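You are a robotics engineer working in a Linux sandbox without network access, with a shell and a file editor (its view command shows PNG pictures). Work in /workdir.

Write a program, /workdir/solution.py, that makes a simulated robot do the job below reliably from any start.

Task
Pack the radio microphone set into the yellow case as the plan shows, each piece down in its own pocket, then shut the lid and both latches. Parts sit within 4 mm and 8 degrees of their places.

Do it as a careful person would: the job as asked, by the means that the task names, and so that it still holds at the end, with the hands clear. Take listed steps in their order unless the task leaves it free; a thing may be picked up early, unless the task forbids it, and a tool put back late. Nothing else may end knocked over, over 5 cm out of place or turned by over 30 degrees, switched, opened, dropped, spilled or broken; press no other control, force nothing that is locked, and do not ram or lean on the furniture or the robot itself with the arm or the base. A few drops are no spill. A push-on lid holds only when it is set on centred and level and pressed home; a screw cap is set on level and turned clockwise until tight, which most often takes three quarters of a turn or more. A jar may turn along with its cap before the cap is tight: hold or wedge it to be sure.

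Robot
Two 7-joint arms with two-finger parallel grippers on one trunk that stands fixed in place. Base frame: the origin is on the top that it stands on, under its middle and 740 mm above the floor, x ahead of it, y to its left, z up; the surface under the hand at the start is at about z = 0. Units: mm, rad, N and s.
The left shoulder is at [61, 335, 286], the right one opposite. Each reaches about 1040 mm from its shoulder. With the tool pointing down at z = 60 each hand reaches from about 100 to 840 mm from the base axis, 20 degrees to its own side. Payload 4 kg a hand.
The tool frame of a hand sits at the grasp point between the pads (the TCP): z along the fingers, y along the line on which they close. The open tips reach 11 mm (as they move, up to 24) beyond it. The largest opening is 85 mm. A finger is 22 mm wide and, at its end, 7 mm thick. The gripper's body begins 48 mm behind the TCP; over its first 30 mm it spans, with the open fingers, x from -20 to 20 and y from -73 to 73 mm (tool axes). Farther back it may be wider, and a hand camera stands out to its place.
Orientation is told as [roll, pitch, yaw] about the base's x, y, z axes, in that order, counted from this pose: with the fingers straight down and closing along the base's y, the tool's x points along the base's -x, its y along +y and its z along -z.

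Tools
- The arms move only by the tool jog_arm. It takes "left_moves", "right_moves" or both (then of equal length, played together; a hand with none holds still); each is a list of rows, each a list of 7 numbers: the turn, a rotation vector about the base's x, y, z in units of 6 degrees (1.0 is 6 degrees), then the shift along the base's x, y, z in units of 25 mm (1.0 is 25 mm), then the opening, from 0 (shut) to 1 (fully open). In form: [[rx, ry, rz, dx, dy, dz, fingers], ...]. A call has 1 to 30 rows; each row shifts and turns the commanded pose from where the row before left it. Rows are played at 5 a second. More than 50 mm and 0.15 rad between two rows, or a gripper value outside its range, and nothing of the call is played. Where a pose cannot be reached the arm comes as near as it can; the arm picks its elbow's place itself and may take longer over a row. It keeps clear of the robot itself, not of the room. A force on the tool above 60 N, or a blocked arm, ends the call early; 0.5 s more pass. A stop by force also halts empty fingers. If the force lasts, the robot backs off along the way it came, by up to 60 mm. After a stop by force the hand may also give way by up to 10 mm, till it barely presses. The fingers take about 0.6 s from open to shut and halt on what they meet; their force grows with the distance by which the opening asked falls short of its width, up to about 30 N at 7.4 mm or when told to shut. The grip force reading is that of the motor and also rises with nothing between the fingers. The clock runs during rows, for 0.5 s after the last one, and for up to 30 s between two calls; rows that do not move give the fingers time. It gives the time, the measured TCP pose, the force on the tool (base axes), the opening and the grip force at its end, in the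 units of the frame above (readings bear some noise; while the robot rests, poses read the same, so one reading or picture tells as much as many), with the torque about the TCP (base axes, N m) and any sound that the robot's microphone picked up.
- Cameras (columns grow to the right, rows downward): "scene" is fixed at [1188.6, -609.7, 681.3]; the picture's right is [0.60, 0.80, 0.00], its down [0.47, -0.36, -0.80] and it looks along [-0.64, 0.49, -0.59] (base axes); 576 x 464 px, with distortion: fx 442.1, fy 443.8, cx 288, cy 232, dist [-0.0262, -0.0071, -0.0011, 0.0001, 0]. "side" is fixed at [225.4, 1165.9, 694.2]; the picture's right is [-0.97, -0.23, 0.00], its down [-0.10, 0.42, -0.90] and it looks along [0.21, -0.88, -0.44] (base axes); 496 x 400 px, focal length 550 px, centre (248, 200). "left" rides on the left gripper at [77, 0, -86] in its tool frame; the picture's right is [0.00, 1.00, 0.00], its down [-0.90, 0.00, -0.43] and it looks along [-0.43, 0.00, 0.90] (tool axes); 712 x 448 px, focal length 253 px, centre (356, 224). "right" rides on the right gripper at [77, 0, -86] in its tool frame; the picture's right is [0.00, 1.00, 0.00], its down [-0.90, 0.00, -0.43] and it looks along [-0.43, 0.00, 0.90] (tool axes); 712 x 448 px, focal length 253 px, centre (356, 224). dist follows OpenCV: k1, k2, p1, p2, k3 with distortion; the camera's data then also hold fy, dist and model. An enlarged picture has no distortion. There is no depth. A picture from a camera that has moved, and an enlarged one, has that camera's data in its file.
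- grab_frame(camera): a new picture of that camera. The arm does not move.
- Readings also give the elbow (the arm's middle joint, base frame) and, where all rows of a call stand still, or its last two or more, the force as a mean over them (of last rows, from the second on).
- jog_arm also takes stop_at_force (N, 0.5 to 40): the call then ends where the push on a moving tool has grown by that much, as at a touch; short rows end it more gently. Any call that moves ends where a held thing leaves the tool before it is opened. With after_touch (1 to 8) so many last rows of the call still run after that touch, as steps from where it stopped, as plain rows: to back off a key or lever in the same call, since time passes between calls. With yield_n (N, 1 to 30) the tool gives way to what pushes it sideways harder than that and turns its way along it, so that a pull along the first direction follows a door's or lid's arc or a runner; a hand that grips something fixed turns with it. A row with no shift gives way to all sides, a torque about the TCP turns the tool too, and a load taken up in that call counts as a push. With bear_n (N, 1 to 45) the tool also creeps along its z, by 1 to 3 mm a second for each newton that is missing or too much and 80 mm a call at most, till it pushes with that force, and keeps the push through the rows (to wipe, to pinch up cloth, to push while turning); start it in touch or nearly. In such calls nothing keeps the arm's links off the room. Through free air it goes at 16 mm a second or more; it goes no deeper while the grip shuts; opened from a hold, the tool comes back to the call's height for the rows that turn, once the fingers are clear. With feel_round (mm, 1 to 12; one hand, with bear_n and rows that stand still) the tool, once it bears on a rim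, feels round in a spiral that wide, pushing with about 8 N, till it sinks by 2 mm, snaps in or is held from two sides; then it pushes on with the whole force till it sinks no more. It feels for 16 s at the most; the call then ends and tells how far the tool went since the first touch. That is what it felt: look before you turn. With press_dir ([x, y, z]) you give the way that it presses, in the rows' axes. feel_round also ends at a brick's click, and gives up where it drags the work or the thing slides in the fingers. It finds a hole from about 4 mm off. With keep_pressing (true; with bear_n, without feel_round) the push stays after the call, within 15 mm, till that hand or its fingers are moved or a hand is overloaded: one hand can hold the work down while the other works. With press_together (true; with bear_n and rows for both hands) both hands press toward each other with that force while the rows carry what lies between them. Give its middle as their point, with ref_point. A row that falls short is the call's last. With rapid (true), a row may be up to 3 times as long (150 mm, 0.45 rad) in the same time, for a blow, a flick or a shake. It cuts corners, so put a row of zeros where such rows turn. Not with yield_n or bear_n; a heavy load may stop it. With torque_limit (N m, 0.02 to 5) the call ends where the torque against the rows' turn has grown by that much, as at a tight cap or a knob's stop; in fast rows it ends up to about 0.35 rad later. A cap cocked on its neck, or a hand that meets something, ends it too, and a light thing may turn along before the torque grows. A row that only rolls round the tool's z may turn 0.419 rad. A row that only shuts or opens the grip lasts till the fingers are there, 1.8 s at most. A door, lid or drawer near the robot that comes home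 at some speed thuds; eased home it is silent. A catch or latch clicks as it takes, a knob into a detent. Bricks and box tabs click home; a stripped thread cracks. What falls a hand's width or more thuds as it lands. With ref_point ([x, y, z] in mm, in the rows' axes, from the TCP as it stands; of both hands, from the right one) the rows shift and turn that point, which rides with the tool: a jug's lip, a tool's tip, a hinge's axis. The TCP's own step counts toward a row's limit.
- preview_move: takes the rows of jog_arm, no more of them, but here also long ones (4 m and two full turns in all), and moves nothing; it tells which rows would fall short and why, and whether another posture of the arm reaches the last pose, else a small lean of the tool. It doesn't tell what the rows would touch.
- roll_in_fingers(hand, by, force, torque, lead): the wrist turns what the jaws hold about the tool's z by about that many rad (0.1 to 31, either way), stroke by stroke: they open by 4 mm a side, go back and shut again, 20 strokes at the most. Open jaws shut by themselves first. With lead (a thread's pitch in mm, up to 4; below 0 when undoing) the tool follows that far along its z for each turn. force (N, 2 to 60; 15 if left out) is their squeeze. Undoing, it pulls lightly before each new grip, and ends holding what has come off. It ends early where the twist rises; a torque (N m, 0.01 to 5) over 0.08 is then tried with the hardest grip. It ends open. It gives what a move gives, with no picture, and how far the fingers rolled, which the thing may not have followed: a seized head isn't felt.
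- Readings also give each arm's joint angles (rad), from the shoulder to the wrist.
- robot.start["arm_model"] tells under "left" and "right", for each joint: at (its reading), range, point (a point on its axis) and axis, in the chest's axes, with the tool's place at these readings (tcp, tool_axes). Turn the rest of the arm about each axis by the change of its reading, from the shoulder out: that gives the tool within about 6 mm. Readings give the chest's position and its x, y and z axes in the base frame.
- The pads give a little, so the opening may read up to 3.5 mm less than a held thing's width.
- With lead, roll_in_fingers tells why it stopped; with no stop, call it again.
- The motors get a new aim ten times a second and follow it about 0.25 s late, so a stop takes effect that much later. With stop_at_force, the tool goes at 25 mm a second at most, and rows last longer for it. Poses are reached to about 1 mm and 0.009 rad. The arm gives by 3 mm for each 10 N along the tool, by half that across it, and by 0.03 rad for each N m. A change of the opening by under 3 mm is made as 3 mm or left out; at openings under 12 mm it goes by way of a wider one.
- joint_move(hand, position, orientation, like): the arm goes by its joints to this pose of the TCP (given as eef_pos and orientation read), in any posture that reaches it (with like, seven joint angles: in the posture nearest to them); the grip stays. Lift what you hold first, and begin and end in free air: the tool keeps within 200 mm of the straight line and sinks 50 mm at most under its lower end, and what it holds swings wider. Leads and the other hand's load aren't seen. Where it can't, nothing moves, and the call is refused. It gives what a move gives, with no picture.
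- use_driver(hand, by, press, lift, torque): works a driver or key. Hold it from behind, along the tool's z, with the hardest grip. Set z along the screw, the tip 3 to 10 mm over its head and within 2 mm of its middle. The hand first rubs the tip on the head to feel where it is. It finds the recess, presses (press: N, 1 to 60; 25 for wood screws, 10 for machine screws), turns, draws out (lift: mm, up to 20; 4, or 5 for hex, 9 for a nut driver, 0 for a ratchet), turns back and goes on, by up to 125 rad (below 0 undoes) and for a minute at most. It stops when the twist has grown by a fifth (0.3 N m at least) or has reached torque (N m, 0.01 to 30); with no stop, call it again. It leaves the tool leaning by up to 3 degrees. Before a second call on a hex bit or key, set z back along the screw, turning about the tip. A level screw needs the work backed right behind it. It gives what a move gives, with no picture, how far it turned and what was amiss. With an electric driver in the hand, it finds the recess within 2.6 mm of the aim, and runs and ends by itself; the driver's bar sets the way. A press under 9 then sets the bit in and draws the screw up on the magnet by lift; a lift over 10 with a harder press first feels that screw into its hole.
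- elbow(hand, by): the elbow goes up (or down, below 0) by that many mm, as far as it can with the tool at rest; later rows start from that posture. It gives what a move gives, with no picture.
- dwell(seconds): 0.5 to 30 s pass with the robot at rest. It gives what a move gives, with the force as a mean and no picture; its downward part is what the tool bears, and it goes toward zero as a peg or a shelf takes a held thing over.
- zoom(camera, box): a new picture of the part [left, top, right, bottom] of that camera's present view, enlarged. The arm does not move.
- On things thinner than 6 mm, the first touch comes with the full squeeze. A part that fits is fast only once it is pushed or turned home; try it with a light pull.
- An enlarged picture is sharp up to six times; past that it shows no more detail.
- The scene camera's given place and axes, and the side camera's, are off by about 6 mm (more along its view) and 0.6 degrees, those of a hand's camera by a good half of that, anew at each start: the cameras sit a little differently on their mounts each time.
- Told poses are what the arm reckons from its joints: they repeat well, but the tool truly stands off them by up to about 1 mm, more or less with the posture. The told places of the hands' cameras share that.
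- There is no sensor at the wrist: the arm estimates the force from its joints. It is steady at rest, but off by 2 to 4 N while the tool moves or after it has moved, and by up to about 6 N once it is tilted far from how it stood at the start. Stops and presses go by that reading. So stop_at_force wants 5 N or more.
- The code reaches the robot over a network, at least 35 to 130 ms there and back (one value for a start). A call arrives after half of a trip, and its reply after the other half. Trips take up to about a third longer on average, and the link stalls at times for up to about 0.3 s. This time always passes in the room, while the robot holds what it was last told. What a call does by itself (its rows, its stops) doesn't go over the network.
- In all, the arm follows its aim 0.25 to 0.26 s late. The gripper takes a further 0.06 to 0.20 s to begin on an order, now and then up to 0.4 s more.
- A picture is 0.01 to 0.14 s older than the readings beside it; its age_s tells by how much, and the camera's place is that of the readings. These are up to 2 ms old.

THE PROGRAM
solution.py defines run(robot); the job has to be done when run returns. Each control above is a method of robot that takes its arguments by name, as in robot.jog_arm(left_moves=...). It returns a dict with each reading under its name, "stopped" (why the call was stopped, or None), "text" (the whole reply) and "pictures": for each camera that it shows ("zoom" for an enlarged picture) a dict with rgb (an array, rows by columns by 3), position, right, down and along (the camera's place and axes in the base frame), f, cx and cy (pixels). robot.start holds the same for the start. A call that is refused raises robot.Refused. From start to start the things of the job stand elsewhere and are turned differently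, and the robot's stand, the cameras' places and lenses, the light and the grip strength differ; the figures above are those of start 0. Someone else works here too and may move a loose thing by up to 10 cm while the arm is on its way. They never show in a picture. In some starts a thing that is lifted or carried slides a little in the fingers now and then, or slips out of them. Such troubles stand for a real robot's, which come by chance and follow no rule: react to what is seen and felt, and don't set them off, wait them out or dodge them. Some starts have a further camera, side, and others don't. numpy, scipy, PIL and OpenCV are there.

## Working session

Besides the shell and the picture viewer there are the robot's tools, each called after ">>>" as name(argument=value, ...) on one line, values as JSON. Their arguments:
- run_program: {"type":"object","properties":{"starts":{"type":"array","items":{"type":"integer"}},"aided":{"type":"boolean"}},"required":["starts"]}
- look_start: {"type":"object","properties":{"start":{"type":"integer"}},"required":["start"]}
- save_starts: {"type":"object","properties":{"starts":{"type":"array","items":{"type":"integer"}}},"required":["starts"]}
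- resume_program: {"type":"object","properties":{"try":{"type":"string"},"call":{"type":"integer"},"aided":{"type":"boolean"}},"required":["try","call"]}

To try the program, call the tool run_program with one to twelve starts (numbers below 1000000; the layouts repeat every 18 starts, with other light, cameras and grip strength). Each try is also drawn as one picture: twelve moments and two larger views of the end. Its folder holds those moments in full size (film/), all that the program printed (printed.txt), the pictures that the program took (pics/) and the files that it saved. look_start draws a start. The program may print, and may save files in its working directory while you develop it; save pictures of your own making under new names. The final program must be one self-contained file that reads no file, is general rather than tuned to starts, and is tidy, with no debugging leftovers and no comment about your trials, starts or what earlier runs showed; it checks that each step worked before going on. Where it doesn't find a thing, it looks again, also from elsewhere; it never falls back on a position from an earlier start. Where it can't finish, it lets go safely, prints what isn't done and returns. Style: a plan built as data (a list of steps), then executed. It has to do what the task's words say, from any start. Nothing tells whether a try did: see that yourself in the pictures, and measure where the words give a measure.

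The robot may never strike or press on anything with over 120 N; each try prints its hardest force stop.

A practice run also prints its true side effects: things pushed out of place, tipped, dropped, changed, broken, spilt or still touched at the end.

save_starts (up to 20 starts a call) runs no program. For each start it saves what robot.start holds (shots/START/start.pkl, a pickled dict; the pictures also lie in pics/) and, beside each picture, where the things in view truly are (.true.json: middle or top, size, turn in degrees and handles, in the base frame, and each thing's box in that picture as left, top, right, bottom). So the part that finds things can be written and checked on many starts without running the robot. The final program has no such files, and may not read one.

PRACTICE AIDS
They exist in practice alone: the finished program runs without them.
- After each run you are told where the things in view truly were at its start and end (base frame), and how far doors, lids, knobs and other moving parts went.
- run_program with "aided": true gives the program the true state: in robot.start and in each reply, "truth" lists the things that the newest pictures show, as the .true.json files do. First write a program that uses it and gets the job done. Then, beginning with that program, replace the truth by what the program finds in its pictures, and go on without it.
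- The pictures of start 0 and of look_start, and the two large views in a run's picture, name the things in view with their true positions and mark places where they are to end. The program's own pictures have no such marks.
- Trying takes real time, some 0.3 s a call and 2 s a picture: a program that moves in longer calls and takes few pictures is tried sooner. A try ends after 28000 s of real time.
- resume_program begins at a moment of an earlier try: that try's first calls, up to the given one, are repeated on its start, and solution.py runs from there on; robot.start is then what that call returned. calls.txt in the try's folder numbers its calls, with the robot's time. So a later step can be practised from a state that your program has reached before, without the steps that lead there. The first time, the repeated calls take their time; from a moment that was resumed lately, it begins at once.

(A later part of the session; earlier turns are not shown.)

>>> run_program(starts=[192,193,194,195,196,197,198,199,200,201,205,206])

```text
start 192: the program ran to its end; ended at 955 s after 639 calls; force stops 0; side effects: none; picture: runs/044_start192/film.png
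truly, at the start (base frame, mm): yellow case middle [444.0, -121.0, 31.0], turned 134.0 degrees; radio receiver middle [582.0, -346.0, 32.0], turned 36.0 degrees; mains adapter middle [159.0, -90.0, 28.0], turned 75.0 degrees; lapel tin middle [209.0, 186.0, 26.0], turned 121.0 degrees; red belt pack middle [200.0, 10.0, 33.0], turned -88.0 degrees; blue belt pack middle [661.0, -402.0, 33.0], turned -59.0 degrees; spare cell middle [779.0, -394.0, 29.0], turned -69.0 degrees; spare cell middle [448.0, 118.0, 29.0], turned 107.0 degrees; windshield middle [642.0, -217.0, 30.0], turned 26.0 degrees; windshield middle [246.0, 77.0, 30.0], turned 12.0 degrees; red vocal microphone middle [794.0, -238.0, 19.0], turned -52.0 degrees; blue vocal microphone middle [324.0, 232.0, 19.0], turned 129.0 degrees; yellow case lid middle [313.0, -248.0, 183.0], turned to 100.0 degrees (shut 0.0, open 100.0); yellow case right latch middle [495.0, 69.0, 23.0], turned to 70.0 degrees (shut 0.0, open 70.0); yellow case left latch middle [634.0, -74.0, 23.0], turned to 70.0 degrees (shut 0.0, open 70.0); packing plan middle [513.0, -610.0, 133.0], turned 125.0 degrees
truly, at the end (base frame, mm): yellow case middle [444.0, -121.0, 31.0], turned 134.0 degrees; radio receiver middle [442.0, -227.0, 58.0], turned 134.0 degrees; mains adapter middle [357.0, -141.0, 54.0], turned 134.0 degrees; lapel tin middle [305.0, -87.0, 52.0], turned 135.0 degrees; red belt pack middle [506.0, -215.0, 59.0], turned 134.0 degrees; blue belt pack middle [451.0, -160.0, 59.0], turned 135.0 degrees; spare cell middle [398.0, -106.0, 55.0], turned 134.0 degrees; spare cell middle [351.0, -59.0, 55.0], turned 134.0 degrees; windshield middle [585.0, -147.0, 56.0], turned -112.0 degrees; windshield middle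 [383.0, -16.0, 56.0], turned 148.0 degrees; red vocal microphone middle [494.0, -128.0, 54.0], turned -46.0 degrees; blue vocal microphone middle [475.0, -32.0, 54.0], turned 134.0 degrees; packing plan middle [513.0, -610.0, 133.0], turned 125.0 degrees
truly, parts that move: yellow case lid turns from 0 (shut) to 100 (open) degrees: 100 at the start, -0 to 100 on the way, -0 at the end; yellow case right latch turns from 0 (shut) to 70 (open) degrees: 70 at the start, -0 to 70 on the way, 0 at the end; yellow case left latch turns from 0 (shut) to 70 (open) degrees: 70 at the start, -0 to 70 on the way, 0 at the end
The set is packed, and the lid and both latches are shut.

start 193: the program ran to its end; ended at 1189 s after 747 calls; force stops 0; side effects: none; picture: runs/044_start193/film.png
truly, at the start (base frame, mm): yellow case middle [415.0, -100.0, 31.0], turned 135.0 degrees; radio receiver middle [637.0, -330.0, 32.0], turned -131.0 degrees; mains adapter middle [143.0, 279.0, 28.0], turned -116.0 degrees; lapel tin middle [141.0, 48.0, 26.0], turned -72.0 degrees; red belt pack middle [233.0, 50.0, 33.0], turned -44.0 degrees; blue belt pack middle [753.0, -410.0, 33.0], turned -170.0 degrees; spare cell middle [496.0, -314.0, 29.0], turned 161.0 degrees; spare cell middle [189.0, -41.0, 29.0], turned -131.0 degrees; windshield middle [559.0, 3.0, 30.0], turned -12.0 degrees; windshield middle [82.0, 129.0, 30.0], turned -133.0 degrees; red vocal microphone middle [741.0, -209.0, 19.0], turned -61.0 degrees; blue vocal microphone middle [281.0, 182.0, 19.0], turned 124.0 degrees; yellow case lid middle [285.0, -228.0, 183.0], turned to 100.0 degrees (shut 0.0, open 100.0); yellow case right latch middle [465.0, 90.0, 23.0], turned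 to 70.0 degrees (shut 0.0, open 70.0); packing plan middle [418.0, -498.0, 133.0], turned 127.0 degrees; yellow case left latch middle [606.0, -52.0, 23.0], turned to 70.0 degrees (shut 0.0, open 70.0)
truly, at the end (base frame, mm): yellow case middle [415.0, -100.0, 31.0], turned 135.0 degrees; radio receiver middle [413.0, -207.0, 58.0], turned 135.0 degrees; mains adapter middle [328.0, -120.0, 54.0], turned 135.0 degrees; lapel tin middle [277.0, -69.0, 52.0], turned 135.0 degrees; red belt pack middle [478.0, -194.0, 59.0], turned 135.0 degrees; blue belt pack middle [424.0, -140.0, 59.0], turned 135.0 degrees; spare cell middle [369.0, -86.0, 55.0], turned 135.0 degrees; windshield middle [559.0, -124.0, 56.0], turned 168.0 degrees; windshield middle [353.0, 6.0, 56.0], turned 92.0 degrees; red vocal microphone middle [465.0, -107.0, 54.0], turned -45.0 degrees; blue vocal microphone middle [446.0, -12.0, 54.0], turned 135.0 degrees; packing plan middle [418.0, -498.0, 133.0], turned 127.0 degrees
truly, parts that move: yellow case lid turns from 0 (shut) to 100 (open) degrees: 100 at the start, -0 to 100 on the way, -0 at the end; yellow case right latch turns from 0 (shut) to 70 (open) degrees: 70 at the start, -0 to 70 on the way, 0 at the end; yellow case left latch turns from 0 (shut) to 70 (open) degrees: 70 at the start, 0 to 70 on the way, 0 at the end
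fill the right windshield pocket if that is easy: the fingers missed the windshield
fill the inner belt pack pocket if that is easy: the case is not where it was
The set is packed, and the lid and both latches are shut.

start 194: the program ran to its end; ended at 1435 s after 850 calls; force stops 0; side effects: none; picture: runs/044_start194/film.png
truly, at the start (base frame, mm): yellow case middle [444.0, -124.0, 31.0], turned 139.0 degrees; radio receiver middle [830.0, -438.0, 32.0], turned 60.0 degrees; mains adapter middle [221.0, 27.0, 28.0], turned 20.0 degrees; lapel tin middle [113.0, 93.0, 26.0], turned 152.0 degrees; red belt pack middle [319.0, 94.0, 33.0], turned -100.0 degrees; blue belt pack middle [613.0, -306.0, 33.0], turned 37.0 degrees; spare cell middle [555.0, -453.0, 29.0], turned 74.0 degrees; windshield middle [785.0, -367.0, 30.0], turned 106.0 degrees; windshield middle [211.0, 133.0, 30.0], turned 179.0 degrees; red vocal microphone middle [785.0, -241.0, 19.0], turned -46.0 degrees; blue vocal microphone middle [340.0, 225.0, 19.0], turned 132.0 degrees; yellow case lid middle [326.0, -263.0, 183.0], turned to 100.0 degrees (shut 0.0, open 100.0); yellow case right latch middle [478.0, 70.0, 23.0], turned to 70.0 degrees (shut 0.0, open 70.0); yellow case left latch middle [630.0, -60.0, 23.0], turned to 70.0 degrees (shut 0.0, open 70.0); packing plan middle [458.0, -648.0, 133.0], turned 134.0 degrees
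truly, at the end (base frame, mm): yellow case middle [445.0, -124.0, 31.0], turned 140.0 degrees; radio receiver middle [452.0, -231.0, 58.0], turned 140.0 degrees; mains adapter middle [360.0, -151.0, 54.0], turned 139.0 degrees; lapel tin middle [304.0, -103.0, 52.0], turned 139.0 degrees; red belt pack middle [515.0, -213.0, 59.0], turned 139.0 degrees; blue belt pack middle [457.0, -163.0, 59.0], turned 140.0 degrees; spare cell middle [347.0, -70.0, 55.0], turned 140.0 degrees; windshield middle [588.0, -137.0, 56.0], turned -26.0 degrees; windshield middle [374.0, -25.0, 56.0], turned 53.0 degrees; red vocal microphone middle [495.0, -127.0, 54.0], turned -40.0 degrees; blue vocal microphone middle [469.0, -34.0, 54.0], turned 139.0 degrees; packing plan middle [458.0, -648.0, 133.0], turned 134.0 degrees
truly, parts that move: yellow case lid turns from 0 (shut) to 100 (open) degrees: 100 at the start, -0 to 100 on the way, -0 at the end; yellow case right latch turns from 0 (shut) to 70 (open) degrees: 70 at the start, -0 to 70 on the way, 0 at the end; yellow case left latch turns from 0 (shut) to 70 (open) degrees: 70 at the start, -0 to 70 on the way, 0 at the end
fill the front microphone pocket if that is easy: the left hand was stopped (stopped in row 6 (left hand): the held thing left the tool; the commanded pose is now the measured one)
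free the left hand: the blue microphone has slipped out of the fingers
fill the outer cell pocket if that is easy: the right hand was stopped (stopped in row 5 (right hand): the held thing left the tool; the commanded pose is now the measured one)
free the right hand: the spare cell has slipped out of the fingers
The set is packed, and the lid and both latches are shut.

start 195: the program ran to its end; ended at 1031 s after 657 calls; force stops 0; side effects: none; picture: runs/044_start195/film.png
truly, at the start (base frame, mm): yellow case middle [400.0, -98.0, 31.0], turned 135.0 degrees; radio receiver middle [506.0, -346.0, 32.0], turned -81.0 degrees; mains adapter middle [176.0, 40.0, 28.0], turned -4.0 degrees; lapel tin middle [41.0, 195.0, 26.0], turned -4.0 degrees; red belt pack middle [250.0, 80.0, 33.0], turned -177.0 degrees; blue belt pack middle [616.0, -468.0, 33.0], turned -61.0 degrees; spare cell middle [720.0, -172.0, 29.0], turned -130.0 degrees; spare cell middle [111.0, 89.0, 29.0], turned 3.0 degrees; windshield middle [632.0, -93.0, 30.0], turned 63.0 degrees; windshield middle [419.0, 145.0, 30.0], turned -55.0 degrees; red vocal microphone middle [669.0, -318.0, 19.0], turned -45.0 degrees; blue vocal microphone middle [248.0, 215.0, 19.0], turned 138.0 degrees; yellow case lid middle [271.0, -226.0, 183.0], turned to 100.0 degrees (shut 0.0, open 100.0); yellow case right latch middle [450.0, 92.0, 23.0], turned to 70.0 degrees (shut 0.0, open 70.0); yellow case left latch middle [591.0, -49.0, 23.0], turned to 70.0 degrees (shut 0.0, open 70.0); packing plan middle [438.0, -599.0, 133.0], turned 138.0 degrees
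truly, at the end (base frame, mm): yellow case middle [400.0, -98.0, 31.0], turned 135.0 degrees; radio receiver middle [399.0, -204.0, 58.0], turned 135.0 degrees; mains adapter middle [315.0, -119.0, 54.0], turned 135.0 degrees; lapel tin middle [261.0, -66.0, 52.0], turned 135.0 degrees; red belt pack middle [465.0, -193.0, 59.0], turned 135.0 degrees; blue belt pack middle [408.0, -137.0, 59.0], turned 135.0 degrees; spare cell middle [354.0, -85.0, 55.0], turned 135.0 degrees; spare cell middle [308.0, -37.0, 55.0], turned 136.0 degrees; windshield middle [543.0, -121.0, 56.0], turned -74.0 degrees; windshield middle [339.0, 7.0, 56.0], turned 82.0 degrees; red vocal microphone middle [450.0, -105.0, 54.0], turned -45.0 degrees; blue vocal microphone middle [431.0, -10.0, 54.0], turned 135.0 degrees; packing plan middle [438.0, -599.0, 133.0], turned 138.0 degrees
truly, parts that move: yellow case lid turns from 0 (shut) to 100 (open) degrees: 100 at the start, -0 to 100 on the way, -0 at the end; yellow case right latch turns from 0 (shut) to 70 (open) degrees: 70 at the start, 0 to 70 on the way, 0 at the end; yellow case left latch turns from 0 (shut) to 70 (open) degrees: 70 at the start, 0 to 70 on the way, 0 at the end
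shut the lid: the case does not look shut
The set is packed, and the lid and both latches are shut.

start 196: the program ran to its end; ended at 1100 s after 690 calls; force stops 0; side effects: none; picture: runs/044_start196/film.png
truly, at the start (base frame, mm): yellow case middle [427.0, -138.0, 31.0], turned 137.0 degrees; radio receiver middle [565.0, -380.0, 32.0], turned 156.0 degrees; mains adapter middle [143.0, 74.0, 28.0], turned -126.0 degrees; lapel tin middle [55.0, 217.0, 26.0], turned -110.0 degrees; red belt pack middle [215.0, 168.0, 33.0], turned 72.0 degrees; blue belt pack middle [684.0, -520.0, 33.0], turned -104.0 degrees; spare cell middle [698.0, -359.0, 29.0], turned -156.0 degrees; spare cell middle [428.0, 159.0, 29.0], turned 36.0 degrees; windshield middle [551.0, 20.0, 30.0], turned 148.0 degrees; windshield middle [147.0, -112.0, 30.0], turned -106.0 degrees; red vocal microphone middle [791.0, -272.0, 19.0], turned -42.0 degrees; blue vocal microphone middle [297.0, 249.0, 19.0], turned 140.0 degrees; yellow case lid middle [302.0, -271.0, 183.0], turned to 100.0 degrees (shut 0.0, open 100.0); yellow case right latch middle [470.0, 54.0, 23.0], turned to 70.0 degrees (shut 0.0, open 70.0); yellow case left latch middle [616.0, -83.0, 23.0], turned to 70.0 degrees (shut 0.0, open 70.0); packing plan middle [424.0, -553.0, 133.0], turned 124.0 degrees
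truly, at the end (base frame, mm): yellow case middle [427.0, -138.0, 31.0], turned 137.0 degrees; radio receiver middle [429.0, -244.0, 58.0], turned 137.0 degrees; mains adapter middle [341.0, -161.0, 54.0], turned 136.0 degrees; lapel tin middle [287.0, -111.0, 52.0], turned 136.0 degrees; red belt pack middle [492.0, -230.0, 59.0], turned 137.0 degrees; blue belt pack middle [437.0, -178.0, 59.0], turned 137.0 degrees; spare cell middle [381.0, -126.0, 55.0], turned 137.0 degrees; spare cell middle [332.0, -81.0, 55.0], turned 136.0 degrees; windshield middle [362.0, -36.0, 56.0], turned 17.0 degrees; windshield middle [570.0, -158.0, 56.0], turned -84.0 degrees; red vocal microphone middle [476.0, -144.0, 54.0], turned -43.0 degrees; blue vocal microphone middle [454.0, -49.0, 54.0], turned 137.0 degrees; packing plan middle [424.0, -553.0, 133.0], turned 124.0 degrees
truly, parts that move: yellow case lid turns from 0 (shut) to 100 (open) degrees: 100 at the start, -0 to 100 on the way, -0 at the end; yellow case right latch turns from 0 (shut) to 70 (open) degrees: 70 at the start, 0 to 70 on the way, 0 at the end; yellow case left latch turns from 0 (shut) to 70 (open) degrees: 70 at the start, 0 to 70 on the way, 0 at the end
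fill the rear microphone pocket if that is easy: the left hand was stopped (stopped in row 6 (left hand): the arm was blocked; the commanded pose is now the measured one)
free the left hand: the left hand fell short
The set is packed, and the lid and both latches are shut.

start 197: the program ran to its end; ended at 1271 s after 747 calls; force stops 0; side effects: none; picture: runs/044_start197/film.png
truly, at the start (base frame, mm): yellow case middle [431.0, -134.0, 31.0], turned 135.0 degrees; radio receiver middle [694.0, -344.0, 32.0], turned -115.0 degrees; mains adapter middle [273.0, 103.0, 28.0], turned 76.0 degrees; lapel tin middle [148.0, 156.0, 26.0], turned -30.0 degrees; red belt pack middle [431.0, 120.0, 33.0], turned 29.0 degrees; blue belt pack middle [725.0, -500.0, 33.0], turned -23.0 degrees; spare cell middle [619.0, -497.0, 29.0], turned -1.0 degrees; spare cell middle [211.0, 301.0, 29.0], turned -23.0 degrees; windshield middle [444.0, -395.0, 30.0], turned -19.0 degrees; windshield middle [189.0, 51.0, 30.0], turned 10.0 degrees; red vocal microphone middle [780.0, -223.0, 19.0], turned -41.0 degrees; blue vocal microphone middle [323.0, 211.0, 19.0], turned 135.0 degrees; yellow case lid middle [302.0, -263.0, 183.0], turned to 100.0 degrees (shut 0.0, open 100.0); yellow case right latch middle [480.0, 56.0, 23.0], turned to 70.0 degrees (shut 0.0, open 70.0); yellow case left latch middle [622.0, -85.0, 23.0], turned to 70.0 degrees (shut 0.0, open 70.0); packing plan middle [493.0, -661.0, 133.0], turned 135.0 degrees
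truly, at the end (base frame, mm): yellow case middle [431.0, -134.0, 31.0], turned 135.0 degrees; radio receiver middle [430.0, -241.0, 58.0], turned 135.0 degrees; mains adapter middle [346.0, -156.0, 54.0], turned 135.0 degrees; lapel tin middle [292.0, -102.0, 52.0], turned 137.0 degrees; red belt pack middle [496.0, -229.0, 59.0], turned 135.0 degrees; blue belt pack middle [439.0, -173.0, 59.0], turned 135.0 degrees; spare cell middle [386.0, -121.0, 55.0], turned 135.0 degrees; spare cell middle [340.0, -74.0, 55.0], turned 136.0 degrees; windshield middle [573.0, -160.0, 56.0], turned -69.0 degrees; windshield middle [369.0, -30.0, 56.0], turned -118.0 degrees; red vocal microphone middle [481.0, -142.0, 54.0], turned -45.0 degrees; blue vocal microphone middle [463.0, -47.0, 54.0], turned 135.0 degrees; packing plan middle [493.0, -661.0, 133.0], turned 135.0 degrees
truly, parts that move: yellow case lid turns from 0 (shut) to 100 (open) degrees: 100 at the start, -0 to 100 on the way, -0 at the end; yellow case right latch turns from 0 (shut) to 70 (open) degrees: 70 at the start, 0 to 70 on the way, 0 at the end; yellow case left latch turns from 0 (shut) to 70 (open) degrees: 70 at the start, -0 to 70 on the way, 0 at the end
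fill the front microphone pocket if that is easy: the left hand was stopped (stopped in row 5 (left hand): the held thing left the tool; the commanded pose is now the measured one)
free the left hand: the blue microphone has slipped out of the fingers
fill the adapter pocket if that is easy: the right hand was stopped (stopped in row 6 (right hand): the held thing left the tool; the commanded pose is now the measured one)
free the right hand: the mains adapter has slipped out of the fingers
fill the outer belt pack pocket if that is easy: the right hand was stopped (stopped in row 6 (right hand): the held thing left the tool; the commanded pose is now the measured one)
free the right hand: the red belt pack has slipped out of the fingers
The set is packed, and the lid and both latches are shut.

start 198: the program ran to its end; ended at 2793 s after 1503 calls; force stops 0; side effects: none; picture: runs/044_start198/film.png
truly, at the start (base frame, mm): yellow case middle [400.0, -103.0, 31.0], turned 127.0 degrees; radio receiver middle [580.0, -452.0, 32.0], turned 132.0 degrees; mains adapter middle [127.0, 70.0, 28.0], turned 66.0 degrees; lapel tin middle [161.0, -148.0, 26.0], turned 93.0 degrees; red belt pack middle [420.0, 153.0, 33.0], turned 131.0 degrees; blue belt pack middle [654.0, -235.0, 33.0], turned 28.0 degrees; spare cell middle [858.0, -301.0, 29.0], turned 42.0 degrees; spare cell middle [286.0, 151.0, 29.0], turned 6.0 degrees; windshield middle [531.0, -335.0, 30.0], turned -28.0 degrees; windshield middle [234.0, 108.0, 30.0], turned 117.0 degrees; red vocal microphone middle [748.0, -190.0, 19.0], turned -42.0 degrees; blue vocal microphone middle [309.0, 256.0, 19.0], turned 135.0 degrees; packing plan middle [452.0, -555.0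, 133.0], turned 135.0 degrees; yellow case right latch middle [476.0, 78.0, 23.0], turned to 70.0 degrees (shut 0.0, open 70.0); yellow case lid middle [254.0, -213.0, 183.0], turned to 100.0 degrees (shut 0.0, open 100.0); yellow case left latch middle [595.0, -82.0, 23.0], turned to 70.0 degrees (shut 0.0, open 70.0)
truly, at the end (base frame, mm): yellow case middle [400.0, -103.0, 31.0], turned 127.0 degrees; radio receiver middle [385.0, -209.0, 58.0], turned 127.0 degrees; mains adapter middle [310.0, -111.0, 54.0], turned 127.0 degrees; lapel tin middle [217.0, 162.0, 21.0], turned 114.0 degrees; red belt pack middle [448.0, -206.0, 59.0], turned 127.0 degrees; blue belt pack middle [403.0, -143.0, 59.0], turned 127.0 degrees; spare cell middle [357.0, -83.0, 55.0], turned 127.0 degrees; spare cell middle [317.0, -30.0, 55.0], turned 127.0 degrees; windshield middle [538.0, -147.0, 56.0], turned 101.0 degrees; windshield middle [354.0, 9.0, 56.0], turned 69.0 degrees; red vocal microphone middle [448.0, -118.0, 54.0], turned -53.0 degrees; blue vocal microphone middle [442.0, -20.0, 54.0], turned 127.0 degrees; packing plan middle [452.0, -555.0, 133.0], turned 135.0 degrees; yellow case lid middle [261.0, -207.0, 187.0], turned to 95.6 degrees (shut 0.0, open 100.0)
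truly, parts that move: yellow case right latch turns from 0 (shut) to 70 (open) degrees: 70 at the start, 70 to 70 on the way, 70 at the end; yellow case lid turns from 0 (shut) to 100 (open) degrees: 100 at the start, -0 to 100 on the way, 95.6 at the end; yellow case left latch turns from 0 (shut) to 70 (open) degrees: 70 at the start, 70 to 70 on the way, 70 at the end
does not look shut
fill the inner cell pocket: the fingers missed the lid's tab
see whether the lid has fallen shut: the case does not look shut
fill the outer belt pack pocket: the fingers missed the lid's tab
see whether the lid has fallen shut: the case does not look shut
fill the outer belt pack pocket: the fingers missed the lid's tab
see whether the lid has fallen shut: the case does not look shut
fill the outer belt pack pocket: the fingers missed the lid's tab
see whether the lid has fallen shut: the case does not look shut
fill the outer belt pack pocket: the fingers missed the lid's tab
see whether the lid has fallen shut: the case does not look shut
fill the outer belt pack pocket: the fingers missed the lid's tab
see whether the lid has fallen shut: the case does not look shut
fill the outer belt pack pocket: the fingers missed the lid's tab
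see whether the lid has fallen shut: the case does not look shut
fill the inner belt pack pocket: the fingers missed the lid's tab
see whether the lid has fallen shut: the case does not look shut
fill the inner belt pack pocket: the fingers missed the lid's tab
see whether the lid has fallen shut: the case does not look shut
fill the inner belt pack pocket: the fingers missed the lid's tab
see whether the lid has fallen shut: the case does not look shut
fill the inner belt pack pocket: the fingers missed the lid's tab
see whether the lid has fallen shut: the case does not look shut
fill the inner belt pack pocket: the fingers missed the lid's tab
see whether the lid has fallen shut: the case does not look shut
fill the inner belt pack pocket: the fingers missed the lid's tab
see whether the lid has fallen shut: the case does not look shut
check the pockets: the fingers missed the lid's tab
see whether the lid has fallen shut: the case does not look shut
check the pockets: the fingers missed the lid's tab
see whether the lid has fallen shut: the case does not look shut
check the pockets: the fingers missed the lid's tab
see whether the lid has fallen shut: the case does not look shut
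check the pockets: the fingers missed the lid's tab
see whether the lid has fallen shut: the case does not look shut
check the pockets: the fingers missed the lid's tab
see whether the lid has fallen shut: the case does not look shut
check the pockets: the fingers missed the lid's tab
Not done: could not check the pockets; the tin pocket is not filled; the lid is not shut; the left latch is not shut; the right latch is not shut

start 199: the program ran to its end; ended at 996 s after 656 calls; force stops 0; side effects: none; picture: runs/044_start199/film.png
truly, at the start (base frame, mm): yellow case middle [459.0, -144.0, 31.0], turned 132.0 degrees; radio receiver middle [541.0, -444.0, 32.0], turned -43.0 degrees; mains adapter middle [240.0, 15.0, 28.0], turned -59.0 degrees; lapel tin middle [175.0, 194.0, 26.0], turned 147.0 degrees; red belt pack middle [302.0, 86.0, 33.0], turned 1.0 degrees; blue belt pack middle [629.0, -288.0, 33.0], turned -89.0 degrees; spare cell middle [700.0, -467.0, 29.0], turned 150.0 degrees; spare cell middle [200.0, 117.0, 29.0], turned -102.0 degrees; windshield middle [730.0, -377.0, 30.0], turned -80.0 degrees; windshield middle [72.0, 93.0, 30.0], turned 131.0 degrees; red vocal microphone middle [808.0, -257.0, 19.0], turned -40.0 degrees; blue vocal microphone middle [353.0, 205.0, 19.0], turned 136.0 degrees; yellow case lid middle [324.0, -267.0, 184.0], turned to 99.8 degrees (shut 0.0, open 100.0); yellow case right latch middle [516.0, 44.0, 23.0], turned to 70.0 degrees (shut 0.0, open 70.0); yellow case left latch middle [651.0, -104.0, 23.0], turned to 70.0 degrees (shut 0.0, open 70.0); packing plan middle [433.0, -571.0, 133.0], turned 137.0 degrees
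truly, at the end (base frame, mm): yellow case middle [459.0, -144.0, 31.0], turned 132.0 degrees; radio receiver middle [454.0, -251.0, 58.0], turned 132.0 degrees; mains adapter middle [371.0, -161.0, 54.0], turned 132.0 degrees; lapel tin middle [322.0, -106.0, 52.0], turned 138.0 degrees; red belt pack middle [517.0, -241.0, 59.0], turned 133.0 degrees; blue belt pack middle [465.0, -184.0, 59.0], turned 132.0 degrees; spare cell middle [414.0, -128.0, 55.0], turned 133.0 degrees; spare cell middle [370.0, -78.0, 55.0], turned 132.0 degrees; windshield middle [601.0, -175.0, 56.0], turned 49.0 degrees; windshield middle [402.0, -38.0, 56.0], turned 81.0 degrees; red vocal microphone middle [508.0, -155.0, 54.0], turned -48.0 degrees; blue vocal microphone middle [493.0, -57.0, 54.0], turned 132.0 degrees; packing plan middle [433.0, -571.0, 133.0], turned 137.0 degrees
truly, parts that move: yellow case lid turns from 0 (shut) to 100 (open) degrees: 99.8 at the start, -0 to 99.9 on the way, -0 at the end; yellow case right latch turns from 0 (shut) to 70 (open) degrees: 70 at the start, 0 to 70 on the way, 0 at the end; yellow case left latch turns from 0 (shut) to 70 (open) degrees: 70 at the start, 0 to 70 on the way, 0 at the end
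fill the outer cell pocket if that is easy: the left hand was stopped (stopped in row 6 (left hand): the held thing left the tool; the commanded pose is now the measured one)
free the left hand: the spare cell has slipped out of the fingers
The set is packed, and the lid and both latches are shut.

start 200: the program ran to its end; ended at 1726 s after 966 calls; force stops 0; side effects: none; picture: runs/044_start200/film.png
truly, at the start (base frame, mm): yellow case middle [426.0, -107.0, 31.0], turned 134.0 degrees; radio receiver middle [579.0, -425.0, 32.0], turned 70.0 degrees; mains adapter middle [246.0, 64.0, 28.0], turned -48.0 degrees; lapel tin middle [-3.0, 176.0, 26.0], turned 136.0 degrees; red belt pack middle [93.0, 108.0, 33.0], turned 156.0 degrees; blue belt pack middle [643.0, -301.0, 33.0], turned 134.0 degrees; spare cell middle [515.0, -378.0, 29.0], turned 59.0 degrees; spare cell middle [316.0, 128.0, 29.0], turned -124.0 degrees; windshield middle [656.0, -221.0, 30.0], turned 107.0 degrees; windshield middle [150.0, 212.0, 30.0], turned 81.0 degrees; red vocal microphone middle [742.0, -204.0, 19.0], turned -47.0 degrees; blue vocal microphone middle [314.0, 251.0, 19.0], turned 132.0 degrees; yellow case lid middle [295.0, -235.0, 183.0], turned to 100.0 degrees (shut 0.0, open 100.0); yellow case left latch middle [617.0, -61.0, 23.0], turned to 70.0 degrees (shut 0.0, open 70.0); yellow case right latch middle [477.0, 82.0, 23.0], turned to 70.0 degrees (shut 0.0, open 70.0); packing plan middle [423.0, -542.0, 133.0], turned 135.0 degrees
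truly, at the end (base frame, mm): yellow case middle [426.0, -107.0, 31.0], turned 134.0 degrees; radio receiver middle [424.0, -214.0, 58.0], turned 134.0 degrees; mains adapter middle [340.0, -127.0, 54.0], turned 134.0 degrees; lapel tin middle [287.0, -74.0, 52.0], turned 133.0 degrees; red belt pack middle [488.0, -203.0, 59.0], turned 134.0 degrees; blue belt pack middle [434.0, -148.0, 59.0], turned 135.0 degrees; spare cell middle [380.0, -92.0, 55.0], turned 134.0 degrees; spare cell middle [334.0, -45.0, 55.0], turned 135.0 degrees; windshield middle [568.0, -133.0, 56.0], turned -121.0 degrees; windshield middle [364.0, -1.0, 56.0], turned -108.0 degrees; red vocal microphone middle [476.0, -115.0, 54.0], turned -46.0 degrees; blue vocal microphone middle [457.0, -20.0, 54.0], turned 134.0 degrees; packing plan middle [423.0, -542.0, 133.0], turned 135.0 degrees
truly, parts that move: yellow case lid turns from 0 (shut) to 100 (open) degrees: 100 at the start, -0 to 100 on the way, -0 at the end; yellow case left latch turns from 0 (shut) to 70 (open) degrees: 70 at the start, -0 to 70 on the way, 0 at the end; yellow case right latch turns from 0 (shut) to 70 (open) degrees: 70 at the start, 0 to 70 on the way, 0 at the end
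fill the right windshield pocket if that is easy: not where it was: windshield
fill the outer cell pocket if that is easy: the right hand was stopped (stopped in row 6 (right hand): the held thing left the tool; the commanded pose is now the measured one)
free the right hand: the spare cell has slipped out of the fingers
fill the outer cell pocket if that is easy: the left hand was stopped (stopped in row 6 (left hand): the held thing left the tool; the commanded pose is now the measured one)
free the left hand: the spare cell has slipped out of the fingers
The set is packed, and the lid and both latches are shut.

start 201: the program ran to its end; ended at 1050 s after 686 calls; force stops 0; side effects: none; picture: runs/044_start201/film.png
truly, at the start (base frame, mm): yellow case middle [396.0, -99.0, 31.0], turned 135.0 degrees; radio receiver middle [759.0, -381.0, 32.0], turned -180.0 degrees; lapel tin middle [249.0, 125.0, 26.0], turned 95.0 degrees; red belt pack middle [187.0, 76.0, 33.0], turned -73.0 degrees; blue belt pack middle [585.0, -221.0, 33.0], turned 81.0 degrees; spare cell middle [525.0, -293.0, 29.0], turned 94.0 degrees; spare cell middle [152.0, 263.0, 29.0], turned -71.0 degrees; windshield middle [686.0, -263.0, 30.0], turned 28.0 degrees; windshield middle [127.0, 127.0, 30.0], turned 5.0 degrees; red vocal microphone middle [760.0, -207.0, 19.0], turned -44.0 degrees; blue vocal microphone middle [318.0, 241.0, 19.0], turned 129.0 degrees; yellow case lid middle [267.0, -228.0, 183.0], turned to 100.0 degrees (shut 0.0, open 100.0); yellow case right latch middle [445.0, 91.0, 23.0], turned to 70.0 degrees (shut 0.0, open 70.0); packing plan middle [442.0, -516.0, 133.0], turned 134.0 degrees; yellow case left latch middle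 [586.0, -50.0, 23.0], turned to 70.0 degrees (shut 0.0, open 70.0)
truly, at the end (base frame, mm): yellow case middle [396.0, -99.0, 31.0], turned 135.0 degrees; radio receiver middle [394.0, -206.0, 58.0], turned 135.0 degrees; lapel tin middle [257.0, -69.0, 52.0], turned 135.0 degrees; red belt pack middle [458.0, -193.0, 59.0], turned 135.0 degrees; blue belt pack middle [405.0, -138.0, 59.0], turned 135.0 degrees; spare cell middle [304.0, -39.0, 55.0], turned 135.0 degrees; spare cell middle [350.0, -85.0, 55.0], turned 135.0 degrees; windshield middle [539.0, -123.0, 56.0], turned -113.0 degrees; windshield middle [333.0, 5.0, 56.0], turned 141.0 degrees; red vocal microphone middle [446.0, -106.0, 54.0], turned -45.0 degrees; blue vocal microphone middle [426.0, -11.0, 54.0], turned 135.0 degrees; packing plan middle [442.0, -516.0, 133.0], turned 134.0 degrees
truly, parts that move: yellow case lid turns from 0 (shut) to 100 (open) degrees: 100 at the start, 0 to 100 on the way, -0 at the end; yellow case right latch turns from 0 (shut) to 70 (open) degrees: 70 at the start, 0 to 70 on the way, 0 at the end; yellow case left latch turns from 0 (shut) to 70 (open) degrees: 70 at the start, 0 to 70 on the way, 0 at the end
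The set is packed, and the lid and both latches are shut.

start 205: the program ran to its end; ended at 1338 s after 811 calls; force stops 0; side effects: none; picture: runs/044_start205/film.png
truly, at the start (base frame, mm): yellow case middle [408.0, -121.0, 31.0], turned 131.0 degrees; radio receiver middle [801.0, -468.0, 32.0], turned 146.0 degrees; mains adapter middle [132.0, 10.0, 28.0], turned -120.0 degrees; lapel tin middle [250.0, 53.0, 26.0], turned -118.0 degrees; red belt pack middle [92.0, -229.0, 33.0], turned -6.0 degrees; blue belt pack middle [542.0, -372.0, 33.0], turned -168.0 degrees; spare cell middle [598.0, -403.0, 29.0], turned -139.0 degrees; windshield middle [613.0, -292.0, 30.0], turned -114.0 degrees; windshield middle [177.0, 128.0, 30.0], turned -109.0 degrees; red vocal microphone middle [726.0, -231.0, 19.0], turned -42.0 degrees; blue vocal microphone middle [262.0, 175.0, 19.0], turned 136.0 degrees; yellow case lid middle [271.0, -241.0, 183.0], turned to 100.0 degrees (shut 0.0, open 100.0); yellow case right latch middle [470.0, 66.0, 23.0], turned to 70.0 degrees (shut 0.0, open 70.0); yellow case left latch middle [601.0, -85.0, 23.0], turned to 70.0 degrees (shut 0.0, open 70.0); packing plan middle [418.0, -570.0, 133.0], turned 132.0 degrees
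truly, at the end (base frame, mm): yellow case middle [408.0, -121.0, 31.0], turned 131.0 degrees; radio receiver middle [401.0, -228.0, 58.0], turned 131.0 degrees; lapel tin middle [273.0, -80.0, 52.0], turned 126.0 degrees; red belt pack middle [465.0, -219.0, 59.0], turned 131.0 degrees; blue belt pack middle [413.0, -160.0, 59.0], turned 131.0 degrees; spare cell middle [321.0, -53.0, 55.0], turned 132.0 degrees; windshield middle [549.0, -154.0, 56.0], turned 23.0 degrees; windshield middle [355.0, -12.0, 56.0], turned 20.0 degrees; red vocal microphone middle [458.0, -131.0, 54.0], turned -49.0 degrees; blue vocal microphone middle [445.0, -35.0, 54.0], turned 131.0 degrees; packing plan middle [418.0, -570.0, 133.0], turned 132.0 degrees
truly, parts that move: yellow case lid turns from 0 (shut) to 100 (open) degrees: 100 at the start, -0 to 100 on the way, -0 at the end; yellow case right latch turns from 0 (shut) to 70 (open) degrees: 70 at the start, 0 to 70 on the way, 0 at the end; yellow case left latch turns from 0 (shut) to 70 (open) degrees: 70 at the start, 0 to 70 on the way, 0 at the end
fill the tin pocket if that is easy: the right hand was stopped (stopped in row 5 (right hand): the held thing left the tool; the commanded pose is now the measured one)
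free the right hand: the lapel tin has slipped out of the fingers
fill the inner belt pack pocket if that is easy: the right hand was stopped (stopped in row 5 (right hand): the held thing left the tool; the commanded pose is now the measured one)
free the right hand: the blue belt pack has slipped out of the fingers
The set is packed, and the lid and both latches are shut.

start 206: the program ran to its end; ended at 1210 s after 730 calls; force stops 0; side effects: none; picture: runs/044_start206/film.png
truly, at the start (base frame, mm): yellow case middle [388.0, -81.0, 31.0], turned 140.0 degrees; radio receiver middle [543.0, -430.0, 32.0], turned -69.0 degrees; mains adapter middle [140.0, 116.0, 28.0], turned -152.0 degrees; lapel tin middle [300.0, 141.0, 26.0], turned 131.0 degrees; red belt pack middle [148.0, 239.0, 33.0], turned -149.0 degrees; blue belt pack middle [320.0, -365.0, 33.0], turned 60.0 degrees; spare cell middle [722.0, -265.0, 29.0], turned 35.0 degrees; spare cell middle [165.0, 9.0, 29.0], turned -114.0 degrees; windshield middle [636.0, -364.0, 30.0], turned -48.0 degrees; windshield middle [8.0, 192.0, 30.0], turned 158.0 degrees; red vocal microphone middle [748.0, -182.0, 19.0], turned -40.0 degrees; blue vocal microphone middle [279.0, 271.0, 19.0], turned 127.0 degrees; yellow case lid middle [271.0, -221.0, 183.0], turned to 100.0 degrees (shut 0.0, open 100.0); yellow case right latch middle [420.0, 113.0, 23.0], turned to 70.0 degrees (shut 0.0, open 70.0); yellow case left latch middle [574.0, -16.0, 23.0], turned to 70.0 degrees (shut 0.0, open 70.0); packing plan middle [449.0, -604.0, 133.0], turned 131.0 degrees
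truly, at the end (base frame, mm): yellow case middle [388.0, -81.0, 31.0], turned 140.0 degrees; radio receiver middle [397.0, -187.0, 58.0], turned 140.0 degrees; mains adapter middle [304.0, -110.0, 54.0], turned 140.0 degrees; lapel tin middle [248.0, -62.0, 52.0], turned 141.0 degrees; red belt pack middle [460.0, -169.0, 59.0], turned 140.0 degrees; blue belt pack middle [400.0, -120.0, 59.0], turned 140.0 degrees; spare cell middle [342.0, -71.0, 55.0], turned 140.0 degrees; spare cell middle [291.0, -28.0, 55.0], turned 140.0 degrees; windshield middle [533.0, -94.0, 56.0], turned 178.0 degrees; windshield middle [318.0, 18.0, 56.0], turned 66.0 degrees; red vocal microphone middle [438.0, -85.0, 54.0], turned -40.0 degrees; blue vocal microphone middle [411.0, 9.0, 54.0], turned 140.0 degrees; packing plan middle [449.0, -604.0, 133.0], turned 131.0 degrees
truly, parts that move: yellow case lid turns from 0 (shut) to 100 (open) degrees: 100 at the start, -0 to 100 on the way, -0 at the end; yellow case right latch turns from 0 (shut) to 70 (open) degrees: 70 at the start, -0 to 70 on the way, 0 at the end; yellow case left latch turns from 0 (shut) to 70 (open) degrees: 70 at the start, -0 to 70 on the way, 0 at the end
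fill the right windshield pocket if that is easy: not where it was: windshield
The set is packed, and the lid and both latches are shut.
```

```bash
cd /workdir; head -60 runs/044_start198/printed.txt; wc -l runs/044_start198/printed.txt; ls runs/044_start198/ runs/044_start198/film; ls runs/044_start198/pics | wc -l
```

```text
fill the receiver pocket if that is easy: the right hand fell short
free the right hand: the right hand fell short
free the right hand: something is in the way of the receiver
fill the receiver pocket if that is easy: not where it was: blue belt pack
fill the tin pocket: the left hand was stopped (stopped in row 6 (left hand): the held thing left the tool; the commanded pose is now the measured one)
free the left hand: the lapel tin has slipped out of the fingers
fill the tin pocket: the lid did not go all the way
see whether the lid has fallen shut: the case does not look shut
fill the tin pocket: the fingers missed the lid's tab
see whether the lid has fallen shut: the case does not look shut
fill the tin pocket: the fingers missed the lid's tab
see whether the lid has fallen shut: the case does not look shut
fill the tin pocket: the fingers missed the lid's tab
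see whether the lid has fallen shut: the case does not look shut
fill the tin pocket: the fingers missed the lid's tab
see whether the lid has fallen shut: the case does not look shut
fill the receiver pocket: the fingers missed the lid's tab
see whether the lid has fallen shut: the case does not look shut
fill the receiver pocket: the fingers missed the lid's tab
see whether the lid has fallen shut: the case does not look shut
fill the receiver pocket: the fingers missed the lid's tab
see whether the lid has fallen shut: the case does not look shut
fill the receiver pocket: the fingers missed the lid's tab
see whether the lid has fallen shut: the case does not look shut
fill the receiver pocket: the fingers missed the lid's tab
see whether the lid has fallen shut: the case does not look shut
fill the receiver pocket: the fingers missed the lid's tab
see whether the lid has fallen shut: the case does not look shut
fill the outer cell pocket: the fingers missed the lid's tab
see whether the lid has fallen shut: the case does not look shut
fill the outer cell pocket: the fingers missed the lid's tab
see whether the lid has fallen shut: the case does not look shut
fill the outer cell pocket: the fingers missed the lid's tab
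see whether the lid has fallen shut: the case does not look shut
fill the outer cell pocket: the fingers missed the lid's tab
see whether the lid has fallen shut: the case does not look shut
fill the outer cell pocket: the fingers missed the lid's tab
see whether the lid has fallen shut: the case does not look shut
fill the outer cell pocket: the fingers missed the lid's tab
see whether the lid has fallen shut: the case does not look shut
fill the inner cell pocket: the fingers missed the lid's tab
see whether the lid has fallen shut: the case does not look shut
fill the inner cell pocket: the fingers missed the lid's tab
see whether the lid has fallen shut: the case does not look shut
fill the inner cell pocket: the fingers missed the lid's tab
see whether the lid has fallen shut: the case does not look shut
fill the inner cell pocket: the fingers missed the lid's tab
see whether the lid has fallen shut: the case does not look shut
fill the inner cell pocket: the fingers missed the lid's tab
see whether the lid has fallen shut: the case does not look shut
fill the inner cell pocket: the fingers missed the lid's tab
see whether the lid has fallen shut: the case does not look shut
fill the outer belt pack pocket: the fingers missed the lid's tab
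see whether the lid has fallen shut: the case does not look shut
fill the outer belt pack pocket: the fingers missed the lid's tab
see whether the lid has fallen shut: the case does not look shut
fill the outer belt pack pocket: the fingers missed the lid's tab
see whether the lid has fallen shut: the case does not look shut
fill the outer belt pack pocket: the fingers missed the lid's tab
see whether the lid has fallen shut: the case does not look shut
88 runs/044_start198/printed.txt
runs/044_start198/:
calls.txt
film
film.png
pics
printed.txt
solution.py

runs/044_start198/film:
00_0s.png
01_60s.png
02_152s.png
03_256s.png
04_395s.png
05_614s.png
06_950s.png
07_1175s.png
08_1448s.png
09_1786s.png
10_2438s.png
11_2793s.png
294
```

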